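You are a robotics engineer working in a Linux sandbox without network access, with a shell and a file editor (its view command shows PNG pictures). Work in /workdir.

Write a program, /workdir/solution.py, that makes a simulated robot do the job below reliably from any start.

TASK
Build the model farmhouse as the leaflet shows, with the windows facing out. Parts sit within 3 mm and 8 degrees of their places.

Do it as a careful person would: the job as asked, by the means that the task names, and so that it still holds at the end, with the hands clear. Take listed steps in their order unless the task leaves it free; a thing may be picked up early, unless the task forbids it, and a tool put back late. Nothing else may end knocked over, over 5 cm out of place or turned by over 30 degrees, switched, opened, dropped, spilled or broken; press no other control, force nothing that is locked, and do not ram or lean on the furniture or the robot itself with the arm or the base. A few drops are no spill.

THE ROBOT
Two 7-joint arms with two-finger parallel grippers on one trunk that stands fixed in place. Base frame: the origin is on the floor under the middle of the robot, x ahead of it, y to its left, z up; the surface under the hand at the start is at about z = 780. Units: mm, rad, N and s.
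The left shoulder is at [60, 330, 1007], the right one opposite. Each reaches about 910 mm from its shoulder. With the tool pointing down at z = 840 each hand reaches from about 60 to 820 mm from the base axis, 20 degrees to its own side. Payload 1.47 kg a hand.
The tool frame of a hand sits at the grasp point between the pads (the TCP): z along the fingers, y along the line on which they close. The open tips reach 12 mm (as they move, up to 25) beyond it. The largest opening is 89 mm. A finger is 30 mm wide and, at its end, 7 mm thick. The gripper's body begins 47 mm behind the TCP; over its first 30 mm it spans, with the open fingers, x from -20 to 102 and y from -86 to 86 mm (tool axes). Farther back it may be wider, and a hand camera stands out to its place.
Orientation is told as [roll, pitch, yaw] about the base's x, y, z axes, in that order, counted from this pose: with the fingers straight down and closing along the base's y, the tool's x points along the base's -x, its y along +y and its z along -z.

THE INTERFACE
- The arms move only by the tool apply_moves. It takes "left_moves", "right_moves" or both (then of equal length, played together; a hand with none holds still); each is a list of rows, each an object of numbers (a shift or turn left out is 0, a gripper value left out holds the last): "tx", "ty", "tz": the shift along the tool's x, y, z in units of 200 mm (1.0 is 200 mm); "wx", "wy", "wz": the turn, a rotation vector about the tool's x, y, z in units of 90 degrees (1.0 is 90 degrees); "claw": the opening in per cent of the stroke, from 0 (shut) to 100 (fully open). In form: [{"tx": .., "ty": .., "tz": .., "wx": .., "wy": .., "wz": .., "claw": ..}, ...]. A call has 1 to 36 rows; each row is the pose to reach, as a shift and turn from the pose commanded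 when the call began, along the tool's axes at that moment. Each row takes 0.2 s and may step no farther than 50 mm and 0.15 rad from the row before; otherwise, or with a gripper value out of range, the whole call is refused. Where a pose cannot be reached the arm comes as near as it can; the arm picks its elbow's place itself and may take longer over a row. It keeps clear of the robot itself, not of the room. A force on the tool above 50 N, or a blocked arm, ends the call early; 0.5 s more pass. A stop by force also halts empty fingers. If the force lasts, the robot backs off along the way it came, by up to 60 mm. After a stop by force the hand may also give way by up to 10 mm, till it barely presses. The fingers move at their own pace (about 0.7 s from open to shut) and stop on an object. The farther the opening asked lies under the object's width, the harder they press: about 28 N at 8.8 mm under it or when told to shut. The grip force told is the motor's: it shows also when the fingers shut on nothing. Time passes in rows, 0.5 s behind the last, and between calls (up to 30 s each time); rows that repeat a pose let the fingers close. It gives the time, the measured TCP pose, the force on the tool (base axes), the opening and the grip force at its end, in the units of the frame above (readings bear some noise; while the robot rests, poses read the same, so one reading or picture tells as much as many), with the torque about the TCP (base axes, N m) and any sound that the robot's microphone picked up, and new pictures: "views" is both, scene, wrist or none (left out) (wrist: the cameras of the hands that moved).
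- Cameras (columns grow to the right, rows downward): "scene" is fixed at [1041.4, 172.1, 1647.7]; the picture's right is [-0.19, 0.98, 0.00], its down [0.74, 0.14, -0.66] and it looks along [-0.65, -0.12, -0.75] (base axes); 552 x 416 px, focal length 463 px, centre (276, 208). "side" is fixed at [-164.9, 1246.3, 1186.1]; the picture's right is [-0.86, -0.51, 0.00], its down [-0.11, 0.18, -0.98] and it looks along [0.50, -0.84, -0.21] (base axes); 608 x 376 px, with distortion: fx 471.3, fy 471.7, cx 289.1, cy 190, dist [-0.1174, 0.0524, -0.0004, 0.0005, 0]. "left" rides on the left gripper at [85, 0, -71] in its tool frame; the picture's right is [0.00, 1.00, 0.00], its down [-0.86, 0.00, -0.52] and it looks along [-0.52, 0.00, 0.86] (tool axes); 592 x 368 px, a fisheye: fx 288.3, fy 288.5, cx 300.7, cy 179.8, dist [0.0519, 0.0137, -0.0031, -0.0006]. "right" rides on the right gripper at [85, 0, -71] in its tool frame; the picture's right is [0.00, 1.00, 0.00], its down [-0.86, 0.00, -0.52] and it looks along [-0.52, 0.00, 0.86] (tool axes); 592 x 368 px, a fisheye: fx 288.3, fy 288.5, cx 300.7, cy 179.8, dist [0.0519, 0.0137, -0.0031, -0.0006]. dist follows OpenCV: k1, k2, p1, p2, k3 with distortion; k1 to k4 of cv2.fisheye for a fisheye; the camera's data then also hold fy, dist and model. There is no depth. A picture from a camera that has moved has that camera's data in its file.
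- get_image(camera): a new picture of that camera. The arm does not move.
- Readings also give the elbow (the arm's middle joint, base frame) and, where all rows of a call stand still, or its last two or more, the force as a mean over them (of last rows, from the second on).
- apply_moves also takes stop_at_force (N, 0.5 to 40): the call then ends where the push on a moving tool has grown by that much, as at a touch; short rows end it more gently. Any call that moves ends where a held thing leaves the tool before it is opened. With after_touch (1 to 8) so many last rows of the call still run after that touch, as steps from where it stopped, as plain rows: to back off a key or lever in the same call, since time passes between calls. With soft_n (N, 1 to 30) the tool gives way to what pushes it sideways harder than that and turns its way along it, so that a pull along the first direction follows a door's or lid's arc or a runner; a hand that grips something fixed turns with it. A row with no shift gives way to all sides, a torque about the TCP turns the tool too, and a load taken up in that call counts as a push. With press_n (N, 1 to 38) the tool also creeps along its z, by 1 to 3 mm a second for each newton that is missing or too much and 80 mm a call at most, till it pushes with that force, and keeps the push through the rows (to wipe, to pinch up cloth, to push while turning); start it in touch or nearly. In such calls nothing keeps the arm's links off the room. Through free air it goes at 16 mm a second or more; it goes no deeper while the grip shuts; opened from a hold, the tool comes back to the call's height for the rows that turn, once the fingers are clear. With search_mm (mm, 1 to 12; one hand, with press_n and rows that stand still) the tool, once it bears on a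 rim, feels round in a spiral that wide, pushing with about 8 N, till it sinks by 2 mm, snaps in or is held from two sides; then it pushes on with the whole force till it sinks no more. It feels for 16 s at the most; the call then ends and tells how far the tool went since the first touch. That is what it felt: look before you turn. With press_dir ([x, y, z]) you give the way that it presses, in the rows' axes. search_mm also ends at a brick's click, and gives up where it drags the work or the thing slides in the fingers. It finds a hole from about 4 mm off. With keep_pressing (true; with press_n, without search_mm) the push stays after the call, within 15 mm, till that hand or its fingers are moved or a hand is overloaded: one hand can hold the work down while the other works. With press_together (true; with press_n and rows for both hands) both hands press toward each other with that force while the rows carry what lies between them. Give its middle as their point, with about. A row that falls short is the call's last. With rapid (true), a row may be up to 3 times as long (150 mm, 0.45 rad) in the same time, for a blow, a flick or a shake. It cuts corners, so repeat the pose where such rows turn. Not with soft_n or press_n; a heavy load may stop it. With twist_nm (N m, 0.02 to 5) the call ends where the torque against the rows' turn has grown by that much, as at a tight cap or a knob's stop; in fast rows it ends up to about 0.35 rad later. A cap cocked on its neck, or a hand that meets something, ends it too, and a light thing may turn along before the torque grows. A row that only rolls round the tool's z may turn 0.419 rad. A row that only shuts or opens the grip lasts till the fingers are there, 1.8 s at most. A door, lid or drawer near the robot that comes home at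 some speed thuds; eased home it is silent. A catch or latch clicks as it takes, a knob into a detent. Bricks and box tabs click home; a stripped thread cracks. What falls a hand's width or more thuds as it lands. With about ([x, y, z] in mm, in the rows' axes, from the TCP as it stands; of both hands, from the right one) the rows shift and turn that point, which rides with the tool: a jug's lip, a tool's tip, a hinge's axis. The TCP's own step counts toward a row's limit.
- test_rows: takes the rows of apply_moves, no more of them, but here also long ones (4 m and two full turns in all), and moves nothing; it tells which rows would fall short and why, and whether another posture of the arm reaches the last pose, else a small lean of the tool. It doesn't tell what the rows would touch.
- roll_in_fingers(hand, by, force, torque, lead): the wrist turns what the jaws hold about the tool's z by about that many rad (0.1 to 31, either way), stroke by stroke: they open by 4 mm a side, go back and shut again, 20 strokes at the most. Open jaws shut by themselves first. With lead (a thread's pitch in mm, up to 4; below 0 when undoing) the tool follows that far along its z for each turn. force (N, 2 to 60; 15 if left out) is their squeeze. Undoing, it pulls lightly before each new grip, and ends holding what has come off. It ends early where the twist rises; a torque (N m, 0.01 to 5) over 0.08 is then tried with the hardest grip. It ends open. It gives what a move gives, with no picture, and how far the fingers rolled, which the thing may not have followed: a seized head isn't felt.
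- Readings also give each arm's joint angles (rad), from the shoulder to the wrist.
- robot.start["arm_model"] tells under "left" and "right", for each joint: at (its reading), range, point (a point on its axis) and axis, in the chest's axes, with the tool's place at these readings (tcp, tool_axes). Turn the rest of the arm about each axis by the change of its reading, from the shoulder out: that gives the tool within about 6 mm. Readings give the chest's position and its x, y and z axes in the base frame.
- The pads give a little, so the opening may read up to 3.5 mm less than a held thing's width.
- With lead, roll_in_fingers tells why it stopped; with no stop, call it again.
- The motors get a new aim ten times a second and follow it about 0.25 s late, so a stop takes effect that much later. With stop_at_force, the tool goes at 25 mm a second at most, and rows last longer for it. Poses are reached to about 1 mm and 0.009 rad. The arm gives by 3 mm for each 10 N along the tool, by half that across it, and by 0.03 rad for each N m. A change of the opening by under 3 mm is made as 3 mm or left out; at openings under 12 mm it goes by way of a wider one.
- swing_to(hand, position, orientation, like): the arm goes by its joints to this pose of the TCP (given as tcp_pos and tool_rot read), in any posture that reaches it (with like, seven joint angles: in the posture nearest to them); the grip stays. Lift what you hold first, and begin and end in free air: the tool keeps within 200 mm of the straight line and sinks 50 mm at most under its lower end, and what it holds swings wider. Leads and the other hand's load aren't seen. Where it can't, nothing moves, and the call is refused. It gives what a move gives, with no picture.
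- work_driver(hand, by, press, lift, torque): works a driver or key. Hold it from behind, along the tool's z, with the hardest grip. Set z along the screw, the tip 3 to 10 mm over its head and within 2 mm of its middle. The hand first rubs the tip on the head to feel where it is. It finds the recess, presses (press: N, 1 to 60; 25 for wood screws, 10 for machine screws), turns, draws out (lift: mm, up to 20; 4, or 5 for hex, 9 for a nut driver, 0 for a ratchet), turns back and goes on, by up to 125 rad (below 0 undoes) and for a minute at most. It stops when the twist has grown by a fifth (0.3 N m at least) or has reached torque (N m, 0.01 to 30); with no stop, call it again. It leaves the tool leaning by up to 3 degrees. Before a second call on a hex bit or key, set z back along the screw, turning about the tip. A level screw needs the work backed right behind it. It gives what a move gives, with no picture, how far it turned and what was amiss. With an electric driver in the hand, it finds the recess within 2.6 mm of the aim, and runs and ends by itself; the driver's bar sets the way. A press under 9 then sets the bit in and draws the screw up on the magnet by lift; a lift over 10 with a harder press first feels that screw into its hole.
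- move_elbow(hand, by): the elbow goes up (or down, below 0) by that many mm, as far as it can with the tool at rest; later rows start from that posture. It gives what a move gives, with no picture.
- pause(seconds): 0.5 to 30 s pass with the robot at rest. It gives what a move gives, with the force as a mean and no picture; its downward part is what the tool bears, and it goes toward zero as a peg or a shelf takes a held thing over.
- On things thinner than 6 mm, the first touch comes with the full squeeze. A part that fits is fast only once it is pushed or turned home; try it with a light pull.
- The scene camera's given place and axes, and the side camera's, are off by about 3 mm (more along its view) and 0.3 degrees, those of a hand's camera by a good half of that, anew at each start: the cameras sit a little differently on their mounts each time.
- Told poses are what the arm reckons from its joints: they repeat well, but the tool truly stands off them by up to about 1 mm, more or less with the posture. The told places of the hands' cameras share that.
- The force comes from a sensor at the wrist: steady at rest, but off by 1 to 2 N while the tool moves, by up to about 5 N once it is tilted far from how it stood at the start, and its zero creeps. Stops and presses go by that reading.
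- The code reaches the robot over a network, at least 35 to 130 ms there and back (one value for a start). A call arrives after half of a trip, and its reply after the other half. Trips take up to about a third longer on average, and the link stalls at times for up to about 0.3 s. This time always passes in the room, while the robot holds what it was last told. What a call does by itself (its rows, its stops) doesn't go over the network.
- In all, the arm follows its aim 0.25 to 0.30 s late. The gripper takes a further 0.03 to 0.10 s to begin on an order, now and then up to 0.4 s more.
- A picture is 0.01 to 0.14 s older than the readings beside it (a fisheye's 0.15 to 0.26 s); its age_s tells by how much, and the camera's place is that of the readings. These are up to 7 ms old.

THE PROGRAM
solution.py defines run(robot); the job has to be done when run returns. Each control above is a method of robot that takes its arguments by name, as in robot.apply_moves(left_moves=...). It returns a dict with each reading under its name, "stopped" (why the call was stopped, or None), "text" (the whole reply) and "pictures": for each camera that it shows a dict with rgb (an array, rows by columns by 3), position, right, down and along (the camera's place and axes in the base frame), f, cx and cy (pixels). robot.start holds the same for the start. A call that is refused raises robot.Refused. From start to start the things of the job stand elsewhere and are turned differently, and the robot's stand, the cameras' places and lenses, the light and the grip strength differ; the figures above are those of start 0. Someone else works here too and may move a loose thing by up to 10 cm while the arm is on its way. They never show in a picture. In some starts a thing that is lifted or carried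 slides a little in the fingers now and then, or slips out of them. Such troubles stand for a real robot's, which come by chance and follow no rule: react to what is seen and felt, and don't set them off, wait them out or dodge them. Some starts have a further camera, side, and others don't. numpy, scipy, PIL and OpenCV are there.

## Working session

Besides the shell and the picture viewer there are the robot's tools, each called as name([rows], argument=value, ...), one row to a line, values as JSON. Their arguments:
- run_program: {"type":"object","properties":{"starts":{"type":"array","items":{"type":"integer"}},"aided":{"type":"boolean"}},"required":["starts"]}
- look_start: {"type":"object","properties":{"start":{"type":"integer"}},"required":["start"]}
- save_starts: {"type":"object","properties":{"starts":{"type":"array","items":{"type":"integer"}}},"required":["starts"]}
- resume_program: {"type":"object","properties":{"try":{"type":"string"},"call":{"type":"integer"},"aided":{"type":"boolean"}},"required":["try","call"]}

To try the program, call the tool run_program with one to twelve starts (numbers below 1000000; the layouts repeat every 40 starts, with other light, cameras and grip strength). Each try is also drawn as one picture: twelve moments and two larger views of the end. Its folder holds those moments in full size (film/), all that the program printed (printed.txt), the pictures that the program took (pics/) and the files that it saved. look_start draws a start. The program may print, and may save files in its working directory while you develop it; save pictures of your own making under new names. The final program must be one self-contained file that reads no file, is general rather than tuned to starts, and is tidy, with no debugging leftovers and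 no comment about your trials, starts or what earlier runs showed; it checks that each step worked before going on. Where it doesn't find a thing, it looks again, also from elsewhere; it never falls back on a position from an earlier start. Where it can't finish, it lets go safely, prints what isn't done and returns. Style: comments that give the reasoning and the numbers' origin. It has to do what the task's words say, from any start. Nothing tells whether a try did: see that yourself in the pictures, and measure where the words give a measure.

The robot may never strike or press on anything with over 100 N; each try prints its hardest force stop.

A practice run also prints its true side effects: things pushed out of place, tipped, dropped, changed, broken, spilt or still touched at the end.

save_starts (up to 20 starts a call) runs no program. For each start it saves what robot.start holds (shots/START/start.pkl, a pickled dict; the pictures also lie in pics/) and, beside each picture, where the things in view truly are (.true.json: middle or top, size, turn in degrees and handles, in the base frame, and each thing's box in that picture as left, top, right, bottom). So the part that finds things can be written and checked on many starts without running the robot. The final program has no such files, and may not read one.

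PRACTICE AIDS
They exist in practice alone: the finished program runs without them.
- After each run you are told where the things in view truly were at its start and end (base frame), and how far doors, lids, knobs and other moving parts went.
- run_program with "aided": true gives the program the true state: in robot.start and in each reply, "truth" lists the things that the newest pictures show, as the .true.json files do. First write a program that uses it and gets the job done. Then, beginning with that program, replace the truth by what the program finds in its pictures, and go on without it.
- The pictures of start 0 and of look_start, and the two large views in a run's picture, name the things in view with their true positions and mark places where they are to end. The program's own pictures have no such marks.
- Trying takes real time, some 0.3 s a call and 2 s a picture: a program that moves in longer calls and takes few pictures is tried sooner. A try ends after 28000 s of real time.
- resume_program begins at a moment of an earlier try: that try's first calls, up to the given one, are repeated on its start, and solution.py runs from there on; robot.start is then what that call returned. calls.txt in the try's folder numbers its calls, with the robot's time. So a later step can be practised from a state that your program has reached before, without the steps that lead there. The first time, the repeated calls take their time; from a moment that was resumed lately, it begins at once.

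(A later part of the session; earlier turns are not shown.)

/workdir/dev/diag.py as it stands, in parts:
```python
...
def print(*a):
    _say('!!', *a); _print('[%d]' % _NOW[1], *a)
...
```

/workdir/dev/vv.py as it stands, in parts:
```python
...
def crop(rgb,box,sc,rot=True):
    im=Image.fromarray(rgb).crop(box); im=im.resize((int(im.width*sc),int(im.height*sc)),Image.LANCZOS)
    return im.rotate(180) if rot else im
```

run_program(starts=[8,9,11,12,14,17,18,21])

```text
start 8: the program ran to its end; ended at 992 s after 512 calls; force stops 0; side effects: none; picture: runs/023_start8/film.png
truly, at the start (base frame, mm): farmhouse base middle [513.0, -195.0, 817.0], turned 85.0 degrees; model balcony middle [403.0, -406.0, 800.0], turned -77.0 degrees; model water trough middle [355.0, -253.0, 798.0], turned -15.0 degrees; long beam middle [412.0, 285.0, 798.0], turned 0.0 degrees; long beam middle [412.0, 244.0, 798.0], turned 0.0 degrees; short beam middle [412.0, 121.0, 798.0], turned 0.0 degrees; short beam middle [412.0, 80.0, 798.0], turned 0.0 degrees; window beam middle [521.0, 235.0, 798.0], turned -90.0 degrees; window beam middle [521.0, 70.0, 798.0], turned -90.0 degrees; short beam middle [412.0, 39.0, 798.0], turned 0.0 degrees; short beam middle [380.0, -23.0, 798.0], turned 31.0 degrees; long beam middle [412.0, 203.0, 798.0], turned 0.0 degrees; long beam middle [412.0, 162.0, 798.0], turned 0.0 degrees; short beam middle [606.0, 164.0, 798.0], turned 3.0 degrees; short beam middle [552.0, 45.0, 798.0], turned 92.0 degrees; model gable middle [365.0, -525.0, 809.0], turned -90.0 degrees
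truly, at the end (base frame, mm): farmhouse base middle [513.0, -195.0, 817.0], turned 85.0 degrees; model balcony middle [557.0, -198.0, 848.0], turned 84.0 degrees; model water trough middle [559.0, -119.0, 805.0], turned 85.0 degrees; long beam middle [464.0, -190.0, 881.0], turned -95.0 degrees; long beam middle [536.0, -197.0, 881.0], turned -95.0 degrees; short beam middle [503.0, -149.0, 855.0], turned -5.0 degrees; short beam middle [496.0, -240.0, 873.0], turned -5.0 degrees; window beam middle [536.0, -197.0, 864.0], turned 85.0 degrees; window beam middle [463.0, -191.0, 864.0], turned -95.0 degrees; short beam middle [495.0, -240.0, 855.0], turned -5.0 degrees; short beam middle [504.0, -148.0, 890.0], turned -5.0 degrees; long beam middle [535.0, -197.0, 846.0], turned -95.0 degrees; long beam middle [463.0, -191.0, 846.0], turned -95.0 degrees; short beam middle [496.0, -239.0, 890.0], turned -5.0 degrees; short beam middle [504.0, -148.0, 873.0], turned -5.0 degrees; model gable middle [464.0, -190.0, 911.0], turned -95.0 degrees
[113] the short beam is no longer where it was
[199] the right arm was stopped (stopped in row 4 (right hand): the held thing left the tool; the commanded pose is now the measured one)
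[447] the left arm has no way to where it is needed
[447] the left arm has no way to where it is needed
[447] the left arm has no way to where it is needed
[447] the left arm has no way to where it is needed
[447] the left arm has no way to where it is needed
[447] the left arm has no way to where it is needed

start 9: the program ran to its end; ended at 919 s after 478 calls; force stops 0; side effects: none; picture: runs/023_start9/film.png
truly, at the start (base frame, mm): farmhouse base middle [401.0, 50.0, 817.0], turned -90.0 degrees; model balcony middle [449.0, -77.0, 800.0], turned -171.0 degrees; model water trough middle [454.0, 182.0, 798.0], turned 95.0 degrees; long beam middle [312.0, 485.0, 798.0], turned 0.0 degrees; long beam middle [312.0, 444.0, 798.0], turned 0.0 degrees; short beam middle [481.0, 357.0, 798.0], turned -178.0 degrees; short beam middle [286.0, 287.0, 798.0], turned 176.0 degrees; window beam middle [405.0, 480.0, 798.0], turned 96.0 degrees; window beam middle [421.0, 270.0, 798.0], turned -90.0 degrees; short beam middle [312.0, 239.0, 798.0], turned 0.0 degrees; short beam middle [312.0, 198.0, 798.0], turned 0.0 degrees; long beam middle [312.0, 403.0, 798.0], turned 0.0 degrees; long beam middle [312.0, 362.0, 798.0], turned 0.0 degrees; short beam middle [514.0, 510.0, 797.0], turned -168.0 degrees; short beam middle [515.0, 271.0, 796.0], turned 10.0 degrees; model gable middle [265.0, -325.0, 809.0], turned -90.0 degrees
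truly, at the end (base frame, mm): farmhouse base middle [401.0, 50.0, 817.0], turned -90.0 degrees; model balcony middle [357.0, 50.0, 848.0], turned -89.0 degrees; model water trough middle [363.0, -30.0, 805.0], turned 90.0 degrees; long beam middle [379.0, 49.0, 881.0], turned -90.0 degrees; long beam middle [379.0, 50.0, 846.0], turned -90.0 degrees; short beam middle [415.0, 3.0, 855.0], turned 180.0 degrees; short beam middle [415.0, 4.0, 890.0], turned 180.0 degrees; window beam middle [452.0, 50.0, 864.0], turned 90.0 degrees; window beam middle [378.0, 50.0, 864.0], turned -90.0 degrees; short beam middle [415.0, 96.0, 873.0], turned 0.0 degrees; short beam middle [415.0, 4.0, 873.0], turned 0.0 degrees; long beam middle [451.0, 50.0, 846.0], turned -90.0 degrees; long beam middle [451.0, 50.0, 881.0], turned -90.0 degrees; short beam middle [415.0, 96.0, 855.0], turned 180.0 degrees; short beam middle [415.0, 96.0, 890.0], turned 0.0 degrees; model gable middle [450.0, 50.0, 911.0], turned -90.0 degrees

start 11: the program ran to its end; ended at 951 s after 486 calls; force stops 0; side effects: none; picture: runs/023_start11/film.png
truly, at the start (base frame, mm): farmhouse base middle [401.0, -50.0, 817.0], turned -90.0 degrees; model balcony middle [278.0, -109.0, 800.0], turned 72.0 degrees; model water trough middle [332.0, -214.0, 798.0], turned -126.0 degrees; long beam middle [312.0, 385.0, 798.0], turned 0.0 degrees; long beam middle [312.0, 344.0, 798.0], turned 0.0 degrees; short beam middle [312.0, 221.0, 798.0], turned 0.0 degrees; short beam middle [241.0, 17.0, 798.0], turned 96.0 degrees; window beam middle [485.0, 351.0, 798.0], turned 6.0 degrees; window beam middle [421.0, 170.0, 798.0], turned -90.0 degrees; short beam middle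 [312.0, 139.0, 798.0], turned 0.0 degrees; short beam middle [312.0, 98.0, 798.0], turned 0.0 degrees; long beam middle [312.0, 303.0, 798.0], turned 0.0 degrees; long beam middle [312.0, 262.0, 798.0], turned 0.0 degrees; short beam middle [493.0, 429.0, 787.0], turned -169.0 degrees; short beam middle [470.0, 143.0, 798.0], turned 101.0 degrees; model gable middle [252.0, -342.0, 809.0], turned 93.0 degrees
truly, at the end (base frame, mm): farmhouse base middle [401.0, -50.0, 817.0], turned -90.0 degrees; model balcony middle [357.0, -50.0, 848.0], turned -90.0 degrees; model water trough middle [363.0, -130.0, 805.0], turned -90.0 degrees; long beam middle [451.0, -49.0, 881.0], turned -90.0 degrees; long beam middle [379.0, -49.0, 881.0], turned -90.0 degrees; short beam middle [415.0, -3.0, 873.0], turned 1.0 degrees; short beam middle [415.0, -95.0, 890.0], turned 0.0 degrees; window beam middle [452.0, -49.0, 864.0], turned 90.0 degrees; window beam middle [379.0, -50.0, 864.0], turned -90.0 degrees; short beam middle [416.0, -4.0, 855.0], turned 0.0 degrees; short beam middle [416.0, -96.0, 855.0], turned 0.0 degrees; long beam middle [452.0, -50.0, 846.0], turned -90.0 degrees; long beam middle [379.0, -50.0, 846.0], turned 90.0 degrees; short beam middle [415.0, -3.0, 890.0], turned 179.0 degrees; short beam middle [415.0, -95.0, 873.0], turned 0.0 degrees; model gable middle [379.0, -49.0, 911.0], turned 89.0 degrees
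[305] the fingers met something 43 mm above their grip on the short beam

start 12: the program ran to its end; ended at 1128 s after 549 calls; force stops 0; side effects: none; picture: runs/023_start12/film.png
truly, at the start (base frame, mm): farmhouse base middle [401.0, -100.0, 817.0], turned -90.0 degrees; model balcony middle [286.0, -336.0, 800.0], turned -19.0 degrees; model water trough middle [330.0, -271.0, 798.0], turned 112.0 degrees; long beam middle [312.0, 335.0, 798.0], turned 0.0 degrees; long beam middle [514.0, 190.0, 797.0], turned 165.0 degrees; short beam middle [312.0, 171.0, 798.0], turned 0.0 degrees; short beam middle [312.0, 130.0, 798.0], turned 0.0 degrees; window beam middle [421.0, 285.0, 798.0], turned -90.0 degrees; window beam middle [421.0, 120.0, 798.0], turned -90.0 degrees; short beam middle [312.0, 89.0, 798.0], turned 0.0 degrees; short beam middle [312.0, 48.0, 798.0], turned 0.0 degrees; long beam middle [312.0, 253.0, 798.0], turned 0.0 degrees; long beam middle [312.0, 212.0, 798.0], turned 0.0 degrees; short beam middle [470.0, 285.0, 798.0], turned -90.0 degrees; short beam middle [305.0, 371.0, 789.0], turned -179.0 degrees; model gable middle [427.0, -315.0, 809.0], turned -62.0 degrees
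truly, at the end (base frame, mm): farmhouse base middle [402.0, -100.0, 817.0], turned -90.0 degrees; model balcony middle [357.0, -99.0, 848.0], turned -90.0 degrees; model water trough middle [364.0, -179.0, 805.0], turned 90.0 degrees; long beam middle [452.0, -99.0, 881.0], turned -90.0 degrees; long beam middle [380.0, -99.0, 846.0], turned 90.0 degrees; short beam middle [416.0, -145.0, 890.0], turned -1.0 degrees; short beam middle [416.0, -53.0, 873.0], turned 1.0 degrees; window beam middle [453.0, -99.0, 864.0], turned 90.0 degrees; window beam middle [379.0, -99.0, 864.0], turned -90.0 degrees; short beam middle [416.0, -53.0, 855.0], turned 0.0 degrees; short beam middle [416.0, -145.0, 855.0], turned 0.0 degrees; long beam middle [452.0, -99.0, 846.0], turned -90.0 degrees; long beam middle [380.0, -99.0, 881.0], turned -90.0 degrees; short beam middle [416.0, -145.0, 873.0], turned -179.0 degrees; model gable middle [380.0, -99.0, 911.0], turned 90.0 degrees; model gable middle [452.0, -99.0, 911.0], turned -90.0 degrees
[303] the fingers missed the long beam
[324] the right arm was stopped (stopped in row 4 (right hand): the held thing left the tool; the commanded pose is now the measured one)
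[466] the right arm was stopped on its way (stopped in row 10 (right hand): the held thing left the tool; the commanded pose is now the measured one)

start 14: the program ran to its end; ended at 907 s after 471 calls; force stops 0; side effects: none; picture: runs/023_start14/film.png
truly, at the start (base frame, mm): farmhouse base middle [451.0, -50.0, 817.0], turned -90.0 degrees; model balcony middle [430.0, -279.0, 800.0], turned 106.0 degrees; model water trough middle [369.0, -228.0, 798.0], turned 13.0 degrees; long beam middle [362.0, 385.0, 798.0], turned 0.0 degrees; long beam middle [362.0, 344.0, 798.0], turned 0.0 degrees; short beam middle [362.0, 221.0, 798.0], turned 0.0 degrees; short beam middle [362.0, 180.0, 798.0], turned 0.0 degrees; window beam middle [454.0, 165.0, 798.0], turned -104.0 degrees; window beam middle [320.0, 8.0, 798.0], turned -119.0 degrees; short beam middle [362.0, 139.0, 798.0], turned 0.0 degrees; short beam middle [362.0, 98.0, 798.0], turned 0.0 degrees; long beam middle [400.0, 294.0, 798.0], turned 5.0 degrees; long beam middle [362.0, 262.0, 798.0], turned 0.0 degrees; short beam middle [504.0, 403.0, 798.0], turned 130.0 degrees; short beam middle [565.0, 204.0, 796.0], turned -41.0 degrees; model gable middle [315.0, -425.0, 809.0], turned -90.0 degrees
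truly, at the end (base frame, mm): farmhouse base middle [451.0, -50.0, 817.0], turned -90.0 degrees; model balcony middle [407.0, -50.0, 848.0], turned -90.0 degrees; model water trough middle [413.0, -130.0, 805.0], turned 90.0 degrees; long beam middle [429.0, -50.0, 881.0], turned -90.0 degrees; long beam middle [502.0, -50.0, 846.0], turned -90.0 degrees; short beam middle [466.0, -96.0, 890.0], turned 0.0 degrees; short beam middle [465.0, -4.0, 873.0], turned 0.0 degrees; window beam middle [428.0, -49.0, 864.0], turned -90.0 degrees; window beam middle [502.0, -50.0, 864.0], turned 90.0 degrees; short beam middle [466.0, -96.0, 873.0], turned 0.0 degrees; short beam middle [465.0, -96.0, 855.0], turned 0.0 degrees; long beam middle [502.0, -50.0, 881.0], turned -90.0 degrees; long beam middle [430.0, -50.0, 846.0], turned -90.0 degrees; short beam middle [465.0, -4.0, 855.0], turned 0.0 degrees; short beam middle [466.0, -4.0, 890.0], turned 0.0 degrees; model gable middle [502.0, -50.0, 911.0], turned -90.0 degrees
[441] the fingers missed the spire

start 17: the program ran to its end; ended at 962 s after 489 calls; force stops 0; side effects: none; picture: runs/023_start17/film.png
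truly, at the start (base frame, mm): farmhouse base middle [551.0, -100.0, 817.0], turned -90.0 degrees; model balcony middle [414.0, -74.0, 800.0], turned 78.0 degrees; model water trough middle [624.0, -329.0, 798.0], turned -99.0 degrees; long beam middle [486.0, 342.0, 798.0], turned 11.0 degrees; long beam middle [394.0, 358.0, 798.0], turned 87.0 degrees; short beam middle [462.0, 171.0, 798.0], turned 0.0 degrees; short beam middle [462.0, 130.0, 798.0], turned 0.0 degrees; window beam middle [571.0, 285.0, 798.0], turned -90.0 degrees; window beam middle [571.0, 120.0, 798.0], turned -90.0 degrees; short beam middle [462.0, 89.0, 798.0], turned 0.0 degrees; short beam middle [462.0, 48.0, 798.0], turned 0.0 degrees; long beam middle [462.0, 253.0, 798.0], turned 0.0 degrees; long beam middle [462.0, 212.0, 798.0], turned 0.0 degrees; short beam middle [676.0, 275.0, 787.0], turned 93.0 degrees; short beam middle [472.0, 296.0, 798.0], turned -176.0 degrees; model gable middle [415.0, -475.0, 809.0], turned -90.0 degrees
truly, at the end (base frame, mm): farmhouse base middle [551.0, -100.0, 817.0], turned -90.0 degrees; model balcony middle [507.0, -99.0, 848.0], turned -88.0 degrees; model water trough middle [513.0, -180.0, 805.0], turned -91.0 degrees; long beam middle [529.0, -100.0, 846.0], turned -90.0 degrees; long beam middle [601.0, -98.0, 881.0], turned 90.0 degrees; short beam middle [564.0, -52.0, 873.0], turned 0.0 degrees; short beam middle [565.0, -144.0, 873.0], turned 0.0 degrees; window beam middle [601.0, -99.0, 864.0], turned 90.0 degrees; window beam middle [528.0, -99.0, 864.0], turned -90.0 degrees; short beam middle [565.0, -54.0, 855.0], turned 0.0 degrees; short beam middle [565.0, -146.0, 855.0], turned 0.0 degrees; long beam middle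 [529.0, -98.0, 881.0], turned -90.0 degrees; long beam middle [601.0, -100.0, 846.0], turned 90.0 degrees; short beam middle [565.0, -52.0, 890.0], turned 0.0 degrees; short beam middle [565.0, -144.0, 890.0], turned 0.0 degrees; model gable middle [528.0, -99.0, 911.0], turned -90.0 degrees
[460] the spire is no longer where it was

start 18: the program ran to its end; ended at 882 s after 462 calls; force stops 0; side effects: none; picture: runs/023_start18/film.png
truly, at the start (base frame, mm): farmhouse base middle [375.0, -95.0, 817.0], turned -155.0 degrees; model balcony middle [379.0, -539.0, 800.0], turned 137.0 degrees; model water trough middle [399.0, -260.0, 798.0], turned 71.0 degrees; long beam middle [312.0, 335.0, 798.0], turned 0.0 degrees; long beam middle [286.0, 372.0, 789.0], turned -175.0 degrees; short beam middle [312.0, 171.0, 798.0], turned 0.0 degrees; short beam middle [312.0, 130.0, 798.0], turned 0.0 degrees; window beam middle [421.0, 285.0, 798.0], turned -90.0 degrees; window beam middle [421.0, 120.0, 798.0], turned -90.0 degrees; short beam middle [312.0, 89.0, 798.0], turned 0.0 degrees; short beam middle [312.0, 48.0, 798.0], turned 0.0 degrees; long beam middle [307.0, 273.0, 798.0], turned -164.0 degrees; long beam middle [312.0, 212.0, 798.0], turned 0.0 degrees; short beam middle [464.0, 276.0, 798.0], turned 83.0 degrees; short beam middle [470.0, 120.0, 798.0], turned -90.0 degrees; model gable middle [310.0, -435.0, 809.0], turned 179.0 degrees
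truly, at the end (base frame, mm): farmhouse base middle [375.0, -95.0, 817.0], turned -155.0 degrees; model balcony middle [357.0, -55.0, 848.0], turned -154.0 degrees; model water trough middle [286.0, -95.0, 805.0], turned 25.0 degrees; long beam middle [366.0, -75.0, 881.0], turned -156.0 degrees; long beam middle [396.0, -141.0, 881.0], turned 24.0 degrees; short beam middle [423.0, -89.0, 890.0], turned -65.0 degrees; short beam middle [423.0, -89.0, 873.0], turned -66.0 degrees; window beam middle [396.0, -141.0, 864.0], turned 25.0 degrees; window beam middle [366.0, -74.0, 864.0], turned -156.0 degrees; short beam middle [339.0, -128.0, 890.0], turned -65.0 degrees; short beam middle [423.0, -88.0, 855.0], turned -65.0 degrees; long beam middle [366.0, -75.0, 846.0], turned -155.0 degrees; long beam middle [396.0, -140.0, 846.0], turned 25.0 degrees; short beam middle [339.0, -127.0, 873.0], turned -66.0 degrees; short beam middle [339.0, -127.0, 855.0], turned -65.0 degrees; model gable middle [396.0, -142.0, 911.0], turned -155.0 degrees
[133] the fingers missed the short beam

start 21: the program ran to its end; ended at 1011 s after 496 calls; force stops 0; side effects: none; picture: runs/023_start21/film.png
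truly, at the start (base frame, mm): farmhouse base middle [551.0, -100.0, 817.0], turned -90.0 degrees; model balcony middle [420.0, -90.0, 800.0], turned 27.0 degrees; model water trough middle [464.0, -254.0, 798.0], turned -13.0 degrees; long beam middle [655.0, 201.0, 798.0], turned 38.0 degrees; long beam middle [392.0, 367.0, 797.0], turned 93.0 degrees; short beam middle [462.0, 171.0, 798.0], turned 0.0 degrees; short beam middle [462.0, 130.0, 798.0], turned 0.0 degrees; window beam middle [571.0, 285.0, 798.0], turned -90.0 degrees; window beam middle [571.0, 120.0, 798.0], turned -90.0 degrees; short beam middle [462.0, 89.0, 798.0], turned 0.0 degrees; short beam middle [415.0, -11.0, 798.0], turned -138.0 degrees; long beam middle [462.0, 253.0, 798.0], turned 0.0 degrees; long beam middle [462.0, 212.0, 798.0], turned 0.0 degrees; short beam middle [650.0, 312.0, 798.0], turned 68.0 degrees; short beam middle [651.0, 122.0, 798.0], turned 11.0 degrees; model gable middle [415.0, -475.0, 809.0], turned -90.0 degrees
truly, at the end (base frame, mm): farmhouse base middle [551.0, -100.0, 817.0], turned -90.0 degrees; model balcony middle [507.0, -101.0, 848.0], turned -89.0 degrees; model water trough middle [513.0, -181.0, 805.0], turned -90.0 degrees; long beam middle [529.0, -100.0, 846.0], turned 90.0 degrees; long beam middle [601.0, -101.0, 881.0], turned 90.0 degrees; short beam middle [566.0, -147.0, 890.0], turned 0.0 degrees; short beam middle [565.0, -55.0, 855.0], turned 0.0 degrees; window beam middle [602.0, -101.0, 864.0], turned 90.0 degrees; window beam middle [529.0, -101.0, 864.0], turned -90.0 degrees; short beam middle [565.0, -55.0, 873.0], turned 0.0 degrees; short beam middle [565.0, -147.0, 873.0], turned -180.0 degrees; long beam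 middle [529.0, -101.0, 881.0], turned -89.0 degrees; long beam middle [601.0, -101.0, 846.0], turned 90.0 degrees; short beam middle [565.0, -55.0, 890.0], turned 0.0 degrees; short beam middle [565.0, -147.0, 855.0], turned 0.0 degrees; model gable middle [530.0, -101.0, 911.0], turned -90.0 degrees
```

```bash
cd /workdir; python dev/summ.py 023; cat > dev/ends.py <<'E'
import sys,glob
from PIL import Image, ImageDraw
# ends.py RUN [starts]: crop of the end view of each run
ds=sorted(glob.glob(f'/workdir/runs/{sys.argv[1]}_start*'),key=lambda d:int(d.split('start')[1]))
ds=[d for d in ds if len(sys.argv)<3 or d.split('start')[1] in sys.argv[2:]]
print(Image.open(ds[0]+'/film.png').size, [f.split('/')[-1] for f in sorted(glob.glob(ds[0]+'/film/*'))])
E
python dev/ends.py 023
```

```text
== 8: 20 placed: tr-0.3x2 ba0.8 lo0.3x2 lo0.5 sh0.5g2 sh0.0 wi1.0 wi0.2g2 sh0.6 sh0.5x2 lo0.4 lo0.5 sh0.2 sh0.6 ga0.4 ga0.8 ro-0.5 tu0.6 ch-0.3g2 sp1.8
    [ 241|113] !! the short beam is no longer where it was
    [ 259|125] DETECT short beam cpu 8 0.54 at 388 -114 797 up 0.00 0.00 1.00
    [ 404|199]   STOPPED stopped in row 4 (right hand): the held thing left the tool; the commanded pose is now the measured one
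    [ 404|199] !! the right arm was stopped (stopped in row 4 (right hand): the held thing left the tool; the commanded pose is now the measured one)
    [ 427|213] DETECT long beam cpu 8 0.56 at 521 71 798 up 0.00 0.00 1.00
    [ 803|412]   load 0.66 0.4 0.0 5.7 / 0.2 0.2 0.0 gap 16.0
    [ 836|430]   load 0.23 -0.4 -0.0 -0.9 / -0.0 -0.8 -0.0 gap 20.0
    [ 873|447] !! the left arm has no way to where it is needed
    [ 873|447] !! the left arm has no way to where it is needed
    [ 873|447] !! the left arm has no way to where it is needed
    ...
    [ 873|447] !! the left arm has no way to where it is needed
    [ 914|470] DETECT chimney cpu 5 0.62 at 395 -91 806 up -0.00 -0.00 1.00
    [ 992|512] END real 1202 cpu 83
== 9: 20 placed: tr0.1 ba0.5 lo0.2x4 lo0.5x5 sh0.8 sh0.4 wi1.6 wi0.3 sh0.4 sh0.2 lo0.5 lo0.4 sh0.3x2 sh0.2 ga0.3 ga0.2 ro-0.1 tu0.3 ch-0.9 sp1.4
    [  48| 30] FIND 12 views; missing ['short beam']
    [ 827|423]   seat roof 0.63 max 3.1 z -2.9..0.3 slant 45
    [ 919|478] END real 1089 cpu 61
== 11: 20 placed: tr-0.3 ba0.4 lo1.0 lo-0.0 sh0.4 sh-0.0x2 wi0.2 wi0.3x4 sh0.8 sh0.6 lo0.5 lo0.5x3 sh0.3 sh0.3x3g4 ga0.3 ga0.3 ro-0.3 tu-0.7 ch-0.9 sp0.7
    [ 590|298] EASE short beam 492 427 787 up -0.00 1.00 -0.00
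    [ 605|305] !! the fingers met something 43 mm above their grip on the short beam
    [ 620|315] DETECT short beam cpu 4 0.59 at 493 428 787 up -0.00 1.00 -0.00
    [ 620|315] EASE short beam 493 428 787 up -0.00 1.00 -0.00
    [ 840|427]   seat roof 0.63 max 2.6 z -2.0..-0.5 slant 44
    [ 951|486] END real 1130 cpu 55
== 12: 20 placed: tr0.0 ba0.6 lo0.9x2 lo0.2x3 sh0.5x3 sh0.6 wi0.1 wi0.6x3 sh0.5 sh0.4x4 lo0.3 lo0.8x2g3 sh0.3 sh0.3g2 ga0.8 ga0.6 ro0.2g2 tu0.5x2 ch-1.4 sp0.7
    [  54| 30] FIND 12 views; missing ['long beam']
    [ 612|303] !! the fingers missed the long beam
    [ 636|316] DETECT long beam cpu 5 0.50 at 321 250 798 up 0.00 -0.00 1.00
    [ 657|324]   STOPPED stopped in row 4 (right hand): the held thing left the tool; the commanded pose is now the measured one
    [ 657|324] !! the right arm was stopped (stopped in row 4 (right hand): the held thing left the tool; the commanded pose is now the measured one)
    [ 679|337] DETECT long beam cpu 6 0.54 at 321 250 798 up 0.00 -0.00 1.00
    [ 934|466]   STOPPED stopped in row 10 (right hand): the held thing left the tool; the commanded pose is now the measured one
    [ 934|466] !! the right arm was stopped on its way (stopped in row 10 (right hand): the held thing left the tool; the commanded pose is now the measur
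    [ 950|477] DETECT roof cpu 36 0.53 at 420 -308 820 up -0.00 -0.00 1.00
    [1128|549] END real 1322 cpu 118
== 14: 20 placed: tr-0.2 ba0.4 lo-0.1 lo0.5 sh0.2x2 sh0.6x2 wi0.2 wi0.5x2 sh0.6x6 sh0.5 lo0.5 lo0.3 sh0.2 sh0.5 ga0.4 ga0.5 ro0.9 tu-0.5 ch0.4x2 sp-0.8g2
    [ 767|394]   seat roof 0.60 max 2.6 z -2.0..-0.2 slant 45
    [ 855|441] !! the fingers missed the spire
    [ 874|453] DETECT spire cpu 3 0.64 at 531 -205 806 up -0.14 0.09 0.99
    [ 890|461]   load 0.34 0.3 0.3 0.3 / 0.2 -7.0 -0.0 gap 23.9
    [ 907|471] END real 1128 cpu 64
== 17: 20 placed: tr2.2 ba0.3 lo0.1x3 lo0.3x4 sh0.6x3 sh-0.2 wi0.6 wi0.4 sh0.5 sh0.4 lo0.9x3 lo0.4 sh0.6 sh0.6g3 ga2.2 ga0.3 ro0.8 tu-0.3x6 ch0.5x3 sp2.4g2
    [ 642|315] EASE short beam 677 274 786 up 0.00 1.00 -0.00
    [ 845|426]   load 0.22 -0.4 -0.0 -0.1 / 0.1 0.2 0.0 gap 19.6
    [ 848|427]   load 0.22 -0.1 -0.0 0.1 / 0.1 0.0 0.0 gap 19.6
    [ 911|460] !! the spire is no longer where it was
    [ 929|471] DETECT spire cpu 1 0.72 at 435 -479 807 up -0.00 0.00 1.00
    [ 962|489] END real 1178 cpu 62
== 18: 20 placed: tr-0.7 ba0.4 lo0.5 lo0.2 sh0.5x3 sh0.4g2 wi0.4 wi0.0x2 sh0.5 sh0.4 lo-0.0 lo0.6g2 sh0.5 sh0.5 ga0.3x2 ga0.6x2 ro-0.2 tu-0.0 ch-0.8 sp0.4
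    [ 260|133] !! the fingers missed the short beam
    [ 289|148] DETECT short beam cpu 5 0.63 at 303 239 797 up -0.00 -0.00 1.00
    [ 882|462] END real 1060 cpu 58
== 21: 20 placed: tr0.1 ba0.4 lo0.6x2 lo0.6x2 sh0.5x3 sh0.4x3 wi1.8 wi0.5x2 sh0.4 sh0.6x2 lo0.2 lo0.3 sh0.5 sh0.3 ga0.5 ga0.3 ro0.8 tu0.2 ch0.2 sp1.7
    [  48| 28] FIND 12 views; missing ['long beam']
    [ 127| 57] FIND 12 views; missing ['long beam']
    [ 188| 83]   load 0.53 -0.5 -0.0 3.3 / 0.1 -0.3 -0.0 gap 72.1
    [ 190| 84]   load 0.47 -0.2 -0.1 3.2 / -0.1 -0.0 0.0 gap 72.1
    [ 404|187]   load 0.45 -0.8 -0.1 3.0 / -0.0 2.0 0.2 gap 15.1
    [ 906|441]   seat roof 0.56 max 3.2 z -3.2..-1.1 slant 45
    [1011|496] END real 1167 cpu 78
(1280, 1000) ['00_0s.png', '01_38s.png', '02_84s.png', '03_127s.png', '04_189s.png', '05_236s.png', '06_335s.png', '07_420s.png', '08_584s.png', '09_803s.png', '10_892s.png', '11_992s.png']
```

View /workdir/runs/023_start8/film.png

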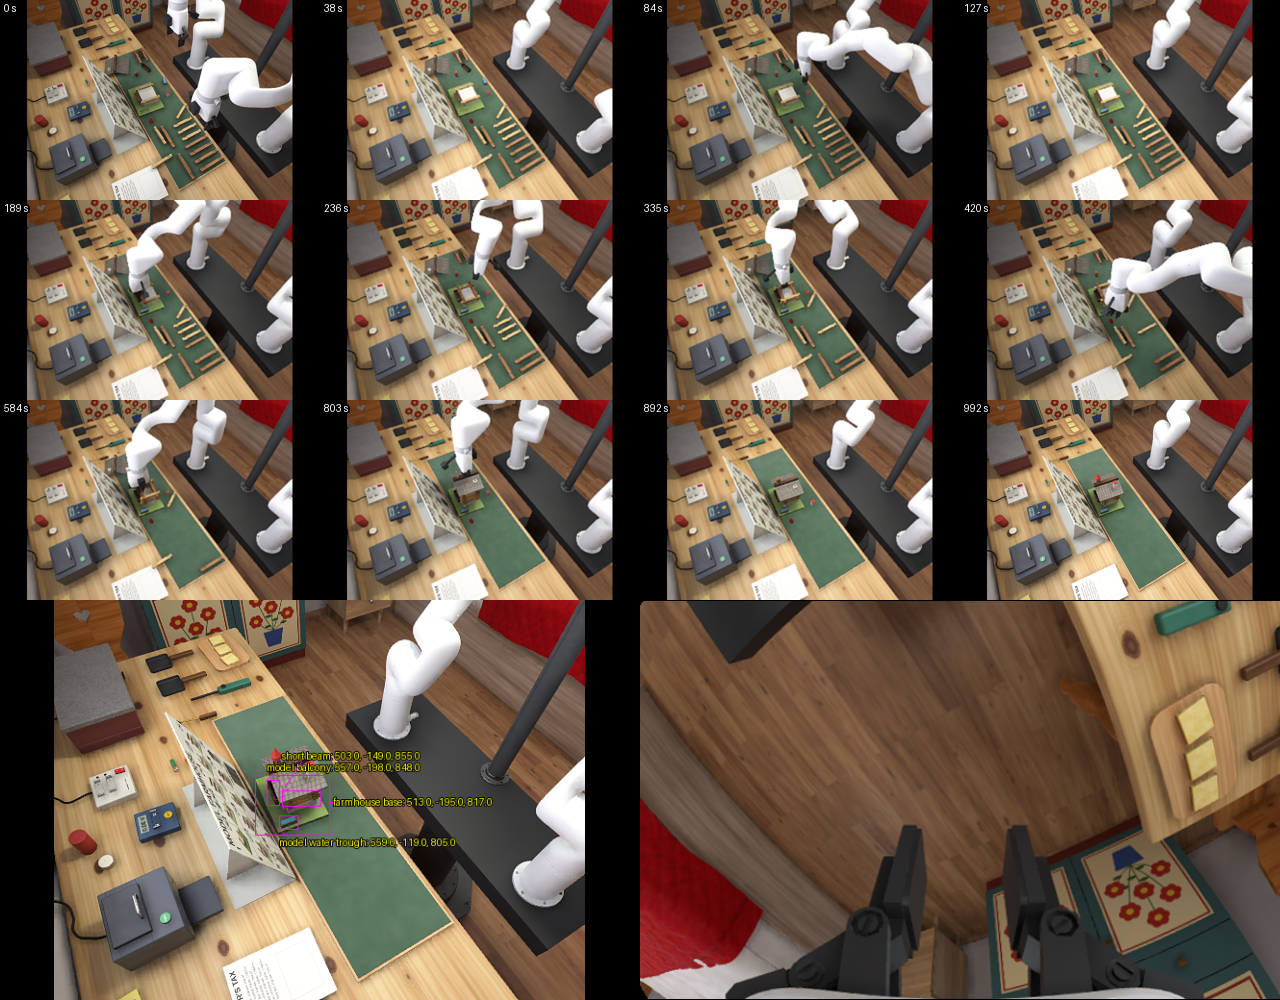

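```bash
cd /workdir; cat > dev/ends.py <<'E'
import sys,glob,json,os
import numpy as np
from PIL import Image, ImageDraw
# ends.py RUN [starts]: last wrist picture (the spire's check) and the last film frame of each run
ds=sorted(glob.glob(f'/workdir/runs/{sys.argv[1]}_start*'),key=lambda d:int(d.split('start')[1]))
ds=[d for d in ds if len(sys.argv)<3 or d.split('start')[1] in sys.argv[2:]]
W,H=420,330; cols=4; o=Image.new('RGB',(W*cols,H*((len(ds)+cols-1)//cols)))
for k,d in enumerate(ds):
    f=sorted(glob.glob(d+'/pics/*.png'),key=lambda f:int(os.path.basename(f).split('_')[0]))[-1]
    im=Image.open(f).crop((296-W//2,368-H,296+W//2,368)); ImageDraw.Draw(im).text((3,3),d.split('/')[-1],fill=(255,255,0)); o.paste(im,(k%cols*W,k//cols*H))
o.save('/tmp/a.png')
E
rm -f /tmp/a.png; python dev/ends.py 023
```

```text
(no output)
```

View /tmp/a.png

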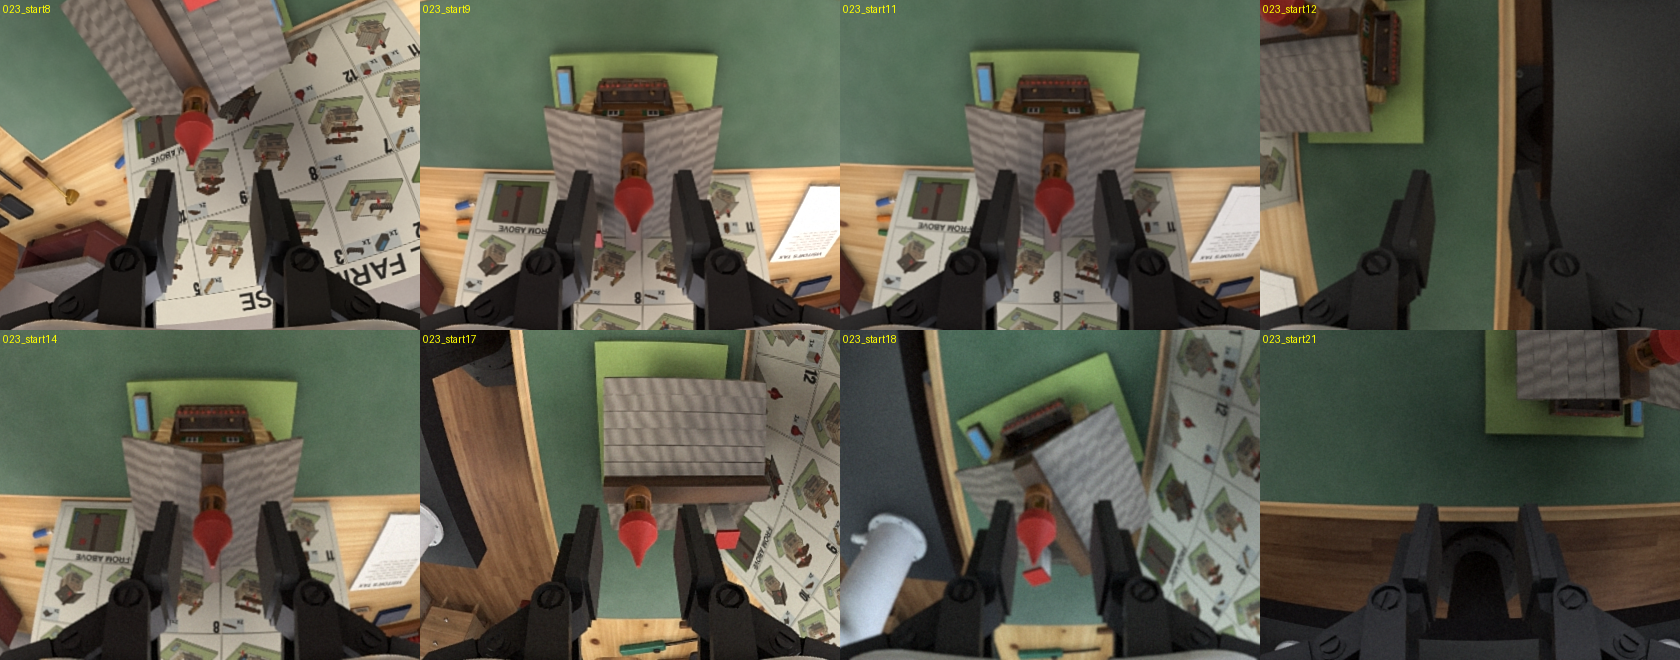

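```bash
cd /workdir; w() { echo "=== $1"; grep -v test_rows runs/023_start$1/diag.txt | awk -F'[|\\]]' -v a=$2 -v b=$3 '$2>=a && $2<=b' | cut -c1-150; }; w 8 444 490; w 11 296 345; w 12 296 306; w 14 434 471; w 18 126 136
```

```text
=== 8
[ 870|445]   lower 0.7 off -0.1 0.5 0.0 / 0.1 0.1 -0.2 F 0.5 -0.8 -0.1 -
[ 873|447] !! the left arm has no way to where it is needed
[ 873|447] !! the left arm has no way to where it is needed
[ 873|447] !! the left arm has no way to where it is needed
[ 873|447] !! the left arm has no way to where it is needed
[ 873|447] !! the left arm has no way to where it is needed
[ 873|447] !! the left arm has no way to where it is needed
[ 876|449]   load 0.43 -0.1 -0.2 0.3 / 0.0 0.1 -0.0 gap 19.2
[ 881|451]   lower 0.1 off 0.4 -0.8 -0.0 / 0.1 -0.0 0.3 F 0.1 -1.0 0.2 stopped in row 13
[ 886|455]   confirm chimney 0.66 0.4 0.4 -0.4 / 0.1 0.1 0.1
[ 892|458]   swing left 38 -> -8 0.2 -0.4 0.2 / 0.0 0.2 -0.2
[ 914|470] DETECT chimney cpu 5 0.62 at 395 -91 806 up -0.00 -0.00 1.00
[ 914|470] FIND 5 views; missing []
[ 923|472] GRASP right chimney at 395 -91 806 cost 0.7 gap 27 tilt 0/0 lean 0 tip 0 4 12 -> 470 -153 930 real 1123
[ 929|474]   confirm chimney 0.67 1.2 -0.2 0.5 / -0.0 -0.1 -0.3
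[ 933|476]   lower 0.5 off -0.2 0.4 0.0 / 0.1 -0.3 -0.1 F -0.6 -0.8 0.2 -
[ 939|480]   confirm house 0.67 0.7 -0.2 -0.1 / -0.1 -0.5 -0.1
[ 939|480]   load 0.40 -0.8 -0.1 0.6 / 0.1 1.2 0.0 gap 19.2
[ 939|480]   track 0.67 0.3 -0.0 0.0 / -0.0 -0.1 0.0 parent 0.1 -0.0 0.1 / 0.1 0.0 -0.1
[ 941|481]   load 0.41 0.1 0.0 -0.1 / 0.1 -0.1 -0.0 gap 19.2
[ 941|481]   track 0.60 0.0 -0.1 -0.0 / -0.0 -0.0 0.1 parent 0.2 -0.0 0.0 / 0.1 0.1 -0.1
[ 946|483]   peck -0.3 tool-xy 0.4 -0.6 yaw 0.1 row 18
[ 949|486]   straight 3 0.4 0.6 -0.5 / -0.4 0.2 0.1 -> -0.6 -0.5 -0.4 / 0.1 -0.0 0.1 F -0.7 -0.5 0.6
=== 11
[ 590|298]   track 0.49 0.3 -0.2 0.0 / 0.2 -0.1 -0.2
[ 590|298]   seat short beam 0.67 max 1.0 z -0.3..0.0 slant 45
[ 590|298] PLACED short beam seen off by -0.5 -0.2 -0.1 / -0.1 0.4 0.4 house 415.4 -49.5 789.3 -89.9
[ 590|298] EASE short beam 492 427 787 up -0.00 1.00 -0.00
[ 590|298] HANDOVER? short beam
[ 600|301]   swing right -82 -> -14 0.1 -0.2 0.2 / 0.0 -0.0 0.0
[ 600|301] GRASP left short beam at 492 427 787 cost 8.1 gap 26 tilt 30/45 lean 0 tip 9 1 -0 -> 393 -22 978 real 739
[ 603|303]   confirm short beam 0.58 2.0 1.1 1.4 / 0.8 -0.1 0.2
[ 605|305]   lower 42.6 off 5.6 -1.4 0.0 / 1.9 -7.0 -0.5 F -2.1 -0.8 2.1 stopped in row 1 
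[ 605|305] !! the fingers met something 43 mm above their grip on the short beam
[ 620|315] DETECT short beam cpu 4 0.59 at 493 428 787 up -0.00 1.00 -0.00
[ 620|315] FIND 5 views; missing []
[ 620|315] EASE short beam 493 428 787 up -0.00 1.00 -0.00
[ 620|315] HANDOVER? short beam
[ 620|315] GRASP left short beam at 493 428 787 cost 8.6 gap 22 tilt 0/45 lean 0 tip 16 -4 0 -> 384 -15 985 real 763
[ 628|317]   confirm short beam 0.57 0.5 0.6 1.3 / 0.3 -0.1 -0.1
[ 633|319]   lower -0.2 off 0.6 0.2 0.0 / -0.0 0.0 -0.4 F -0.1 0.2 -0.3 -
[ 639|323]   load 0.46 0.4 0.3 -0.4 / 0.0 0.4 -0.1 gap 17.8
[ 639|323] GRASP right short beam at 385 -16 984 cost 5.5 gap 22 tilt 45/0 lean 0 tip -32 0 -7 -> 279 -20 798 real 778
[ 644|325]   confirm short beam 0.61 -0.2 -0.6 -0.2 / 0.1 -0.1 -0.5
[ 649|327]   lower -0.2 off 0.1 0.6 0.6 / 0.2 -0.1 -0.2 F -0.4 -0.2 1.3 -
[ 663|335]   load 0.60 -0.3 0.0 0.3 / -0.0 0.1 0.0 gap 14.1
[ 667|337]   lower 1.7 off -0.6 0.2 0.0 / -0.2 0.1 -0.0 F 0.0 0.3 0.5 stopped in row 11
[ 672|341]   confirm short beam 0.71 -0.0 0.1 0.0 / 0.8 0.1 0.0
[ 672|341] GRASP right short beam at 278 -20 799 cost 0.4 gap 22 tilt 0/0 lean 0 tip 0 0 -9 -> 415 -3 891 real 820
[ 674|343]   confirm short beam 0.67 -0.0 0.6 0.3 / 0.8 0.1 -0.1
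[ 678|345]   lower 0.5 off -0.3 0.5 0.0 / 0.1 -0.1 0.1 F -0.3 0.4 0.1 -
=== 12
[ 601|297]   track 0.47 -0.8 -1.2 -1.0 / -0.4 0.3 -0.0
[ 601|297]   seat long beam 0.31 max 0.7 z -0.2..0.1 slant 45
[ 601|297] PLACED long beam seen off by 0.1 0.2 -0.1 / 0.8 -0.1 -0.3 house 414.5 -100.0 788.9 -90.2
[ 601|297] GRASP right long beam at 312 335 798 cost 2.4 gap 22 tilt 15/15 lean 0 tip 1 0 -3 -> 451 -100 881 real 743
[ 605|299]   confirm long beam 0.41 -0.5 -0.4 -1.0 / -0.2 0.3 -0.2
[ 610|301]   lower -0.3 off -0.1 0.2 0.0 / 0.1 -0.3 -0.1 F 0.3 -0.7 -0.1 -
[ 612|303] !! the fingers missed the long beam
=== 14
[ 845|435]   track 0.55 -0.3 -1.2 0.3 / -0.3 0.1 -0.3 parent 0.1 -0.0 -0.0 / 0.2 0.1 0.1
[ 845|435]   seat chimney 0.56 max 1.1 z -0.4..-0.1 slant 45
[ 845|435] PLACED chimney seen off by -0.0 0.6 -0.3 / -0.1 -0.7 -0.9 house 465.7 -50.7 789.4 -90.8
[ 845|435] GRASP right spire at 471 -200 806 cost 0.3 gap 33 tilt 0/0 lean 0 tip -0 0 3 -> 427 -49 981 real 1064
[ 848|437]   confirm spire 0.62 -0.1 0.3 1.1 / 0.1 0.4 0.8
[ 852|439]   lower 0.1 off 0.3 0.3 0.0 / 0.4 -0.1 -0.0 F -0.2 0.2 0.2 -
[ 855|441] !! the fingers missed the spire
[ 874|453] DETECT spire cpu 3 0.64 at 531 -205 806 up -0.14 0.09 0.99
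[ 874|453] FIND 5 views; missing []
[ 874|453] GRASP right spire at 531 -205 806 cost 0.6 gap 33 tilt 5/15 lean 0 tip 1 -0 3 -> 427 -49 981 real 1090
[ 879|455]   confirm spire 0.54 0.2 -0.4 0.1 / -0.0 -0.4 0.0
[ 884|457]   lower 0.5 off 0.5 0.2 0.0 / 0.3 -0.0 -0.3 F -0.4 0.6 0.0 -
[ 890|461]   confirm house 0.50 -0.7 -0.2 0.2 / -0.1 0.1 0.2
[ 890|461]   load 0.34 0.3 0.3 0.3 / 0.2 -7.0 -0.0 gap 23.9
[ 890|461]   track 0.50 -0.2 -0.0 0.0 / -0.0 0.0 0.0 parent 0.1 0.1 -0.0 / 0.1 -0.1 -0.0
[ 892|462]   load 0.38 -0.4 0.0 0.5 / 0.1 -0.2 -0.0 gap 23.9
[ 892|462]   track 0.45 0.2 0.4 -0.0 / 0.0 -0.1 0.0 parent 0.3 0.2 -0.0 / 0.1 -0.1 0.0
[ 898|464]   peck -0.8 tool-xy 0.0 0.2 yaw -0.3 row 18
[ 898|464]   straight 0 -0.0 0.2 -0.5 / 0.0 0.3 -0.3 -> -0.0 0.2 -0.5 / 0.0 0.3 -0.3 F -0.2 0.9 0.9
[ 903|469]   track 0.49 0.1 -0.4 0.0 / -0.0 -0.2 -0.1 parent 0.6 0.1 -0.0 / 0.0 -0.0 0.0
[ 903|469]   seat spire 0.60 max 1.5 z -1.4..-0.9 slant 45
[ 903|469] PLACED spire seen off by -0.0 0.5 -1.1 / 1.3 0.3 -0.3 house 465.0 -51.1 789.7 -90.6
[ 907|471] END real 1128 cpu 64
=== 18
[ 249|127]   track 0.52 -0.1 -0.2 0.4 / 0.3 -0.3 0.1
[ 249|127]   seat short beam 0.49 max 0.6 z -0.2..0.1 slant 45
[ 249|127] PLACED short beam seen off by 0.5 0.1 -0.1 / -0.1 0.4 0.0 house 380.3 -108.1 789.7 -155.2
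[ 249|127] GRASP right short beam at 311 171 798 cost 0.3 gap 22 tilt 0/0 lean 0 tip 0 0 -7 -> 422 -89 856 real 359
[ 253|129]   confirm short beam 0.58 -0.1 -0.4 0.7 / -0.1 0.3 0.1
[ 258|131]   lower -0.1 off -0.3 -0.4 0.0 / -0.0 -0.2 -0.2 F 0.4 0.3 -0.5 -
[ 260|133] !! the fingers missed the short beam
```

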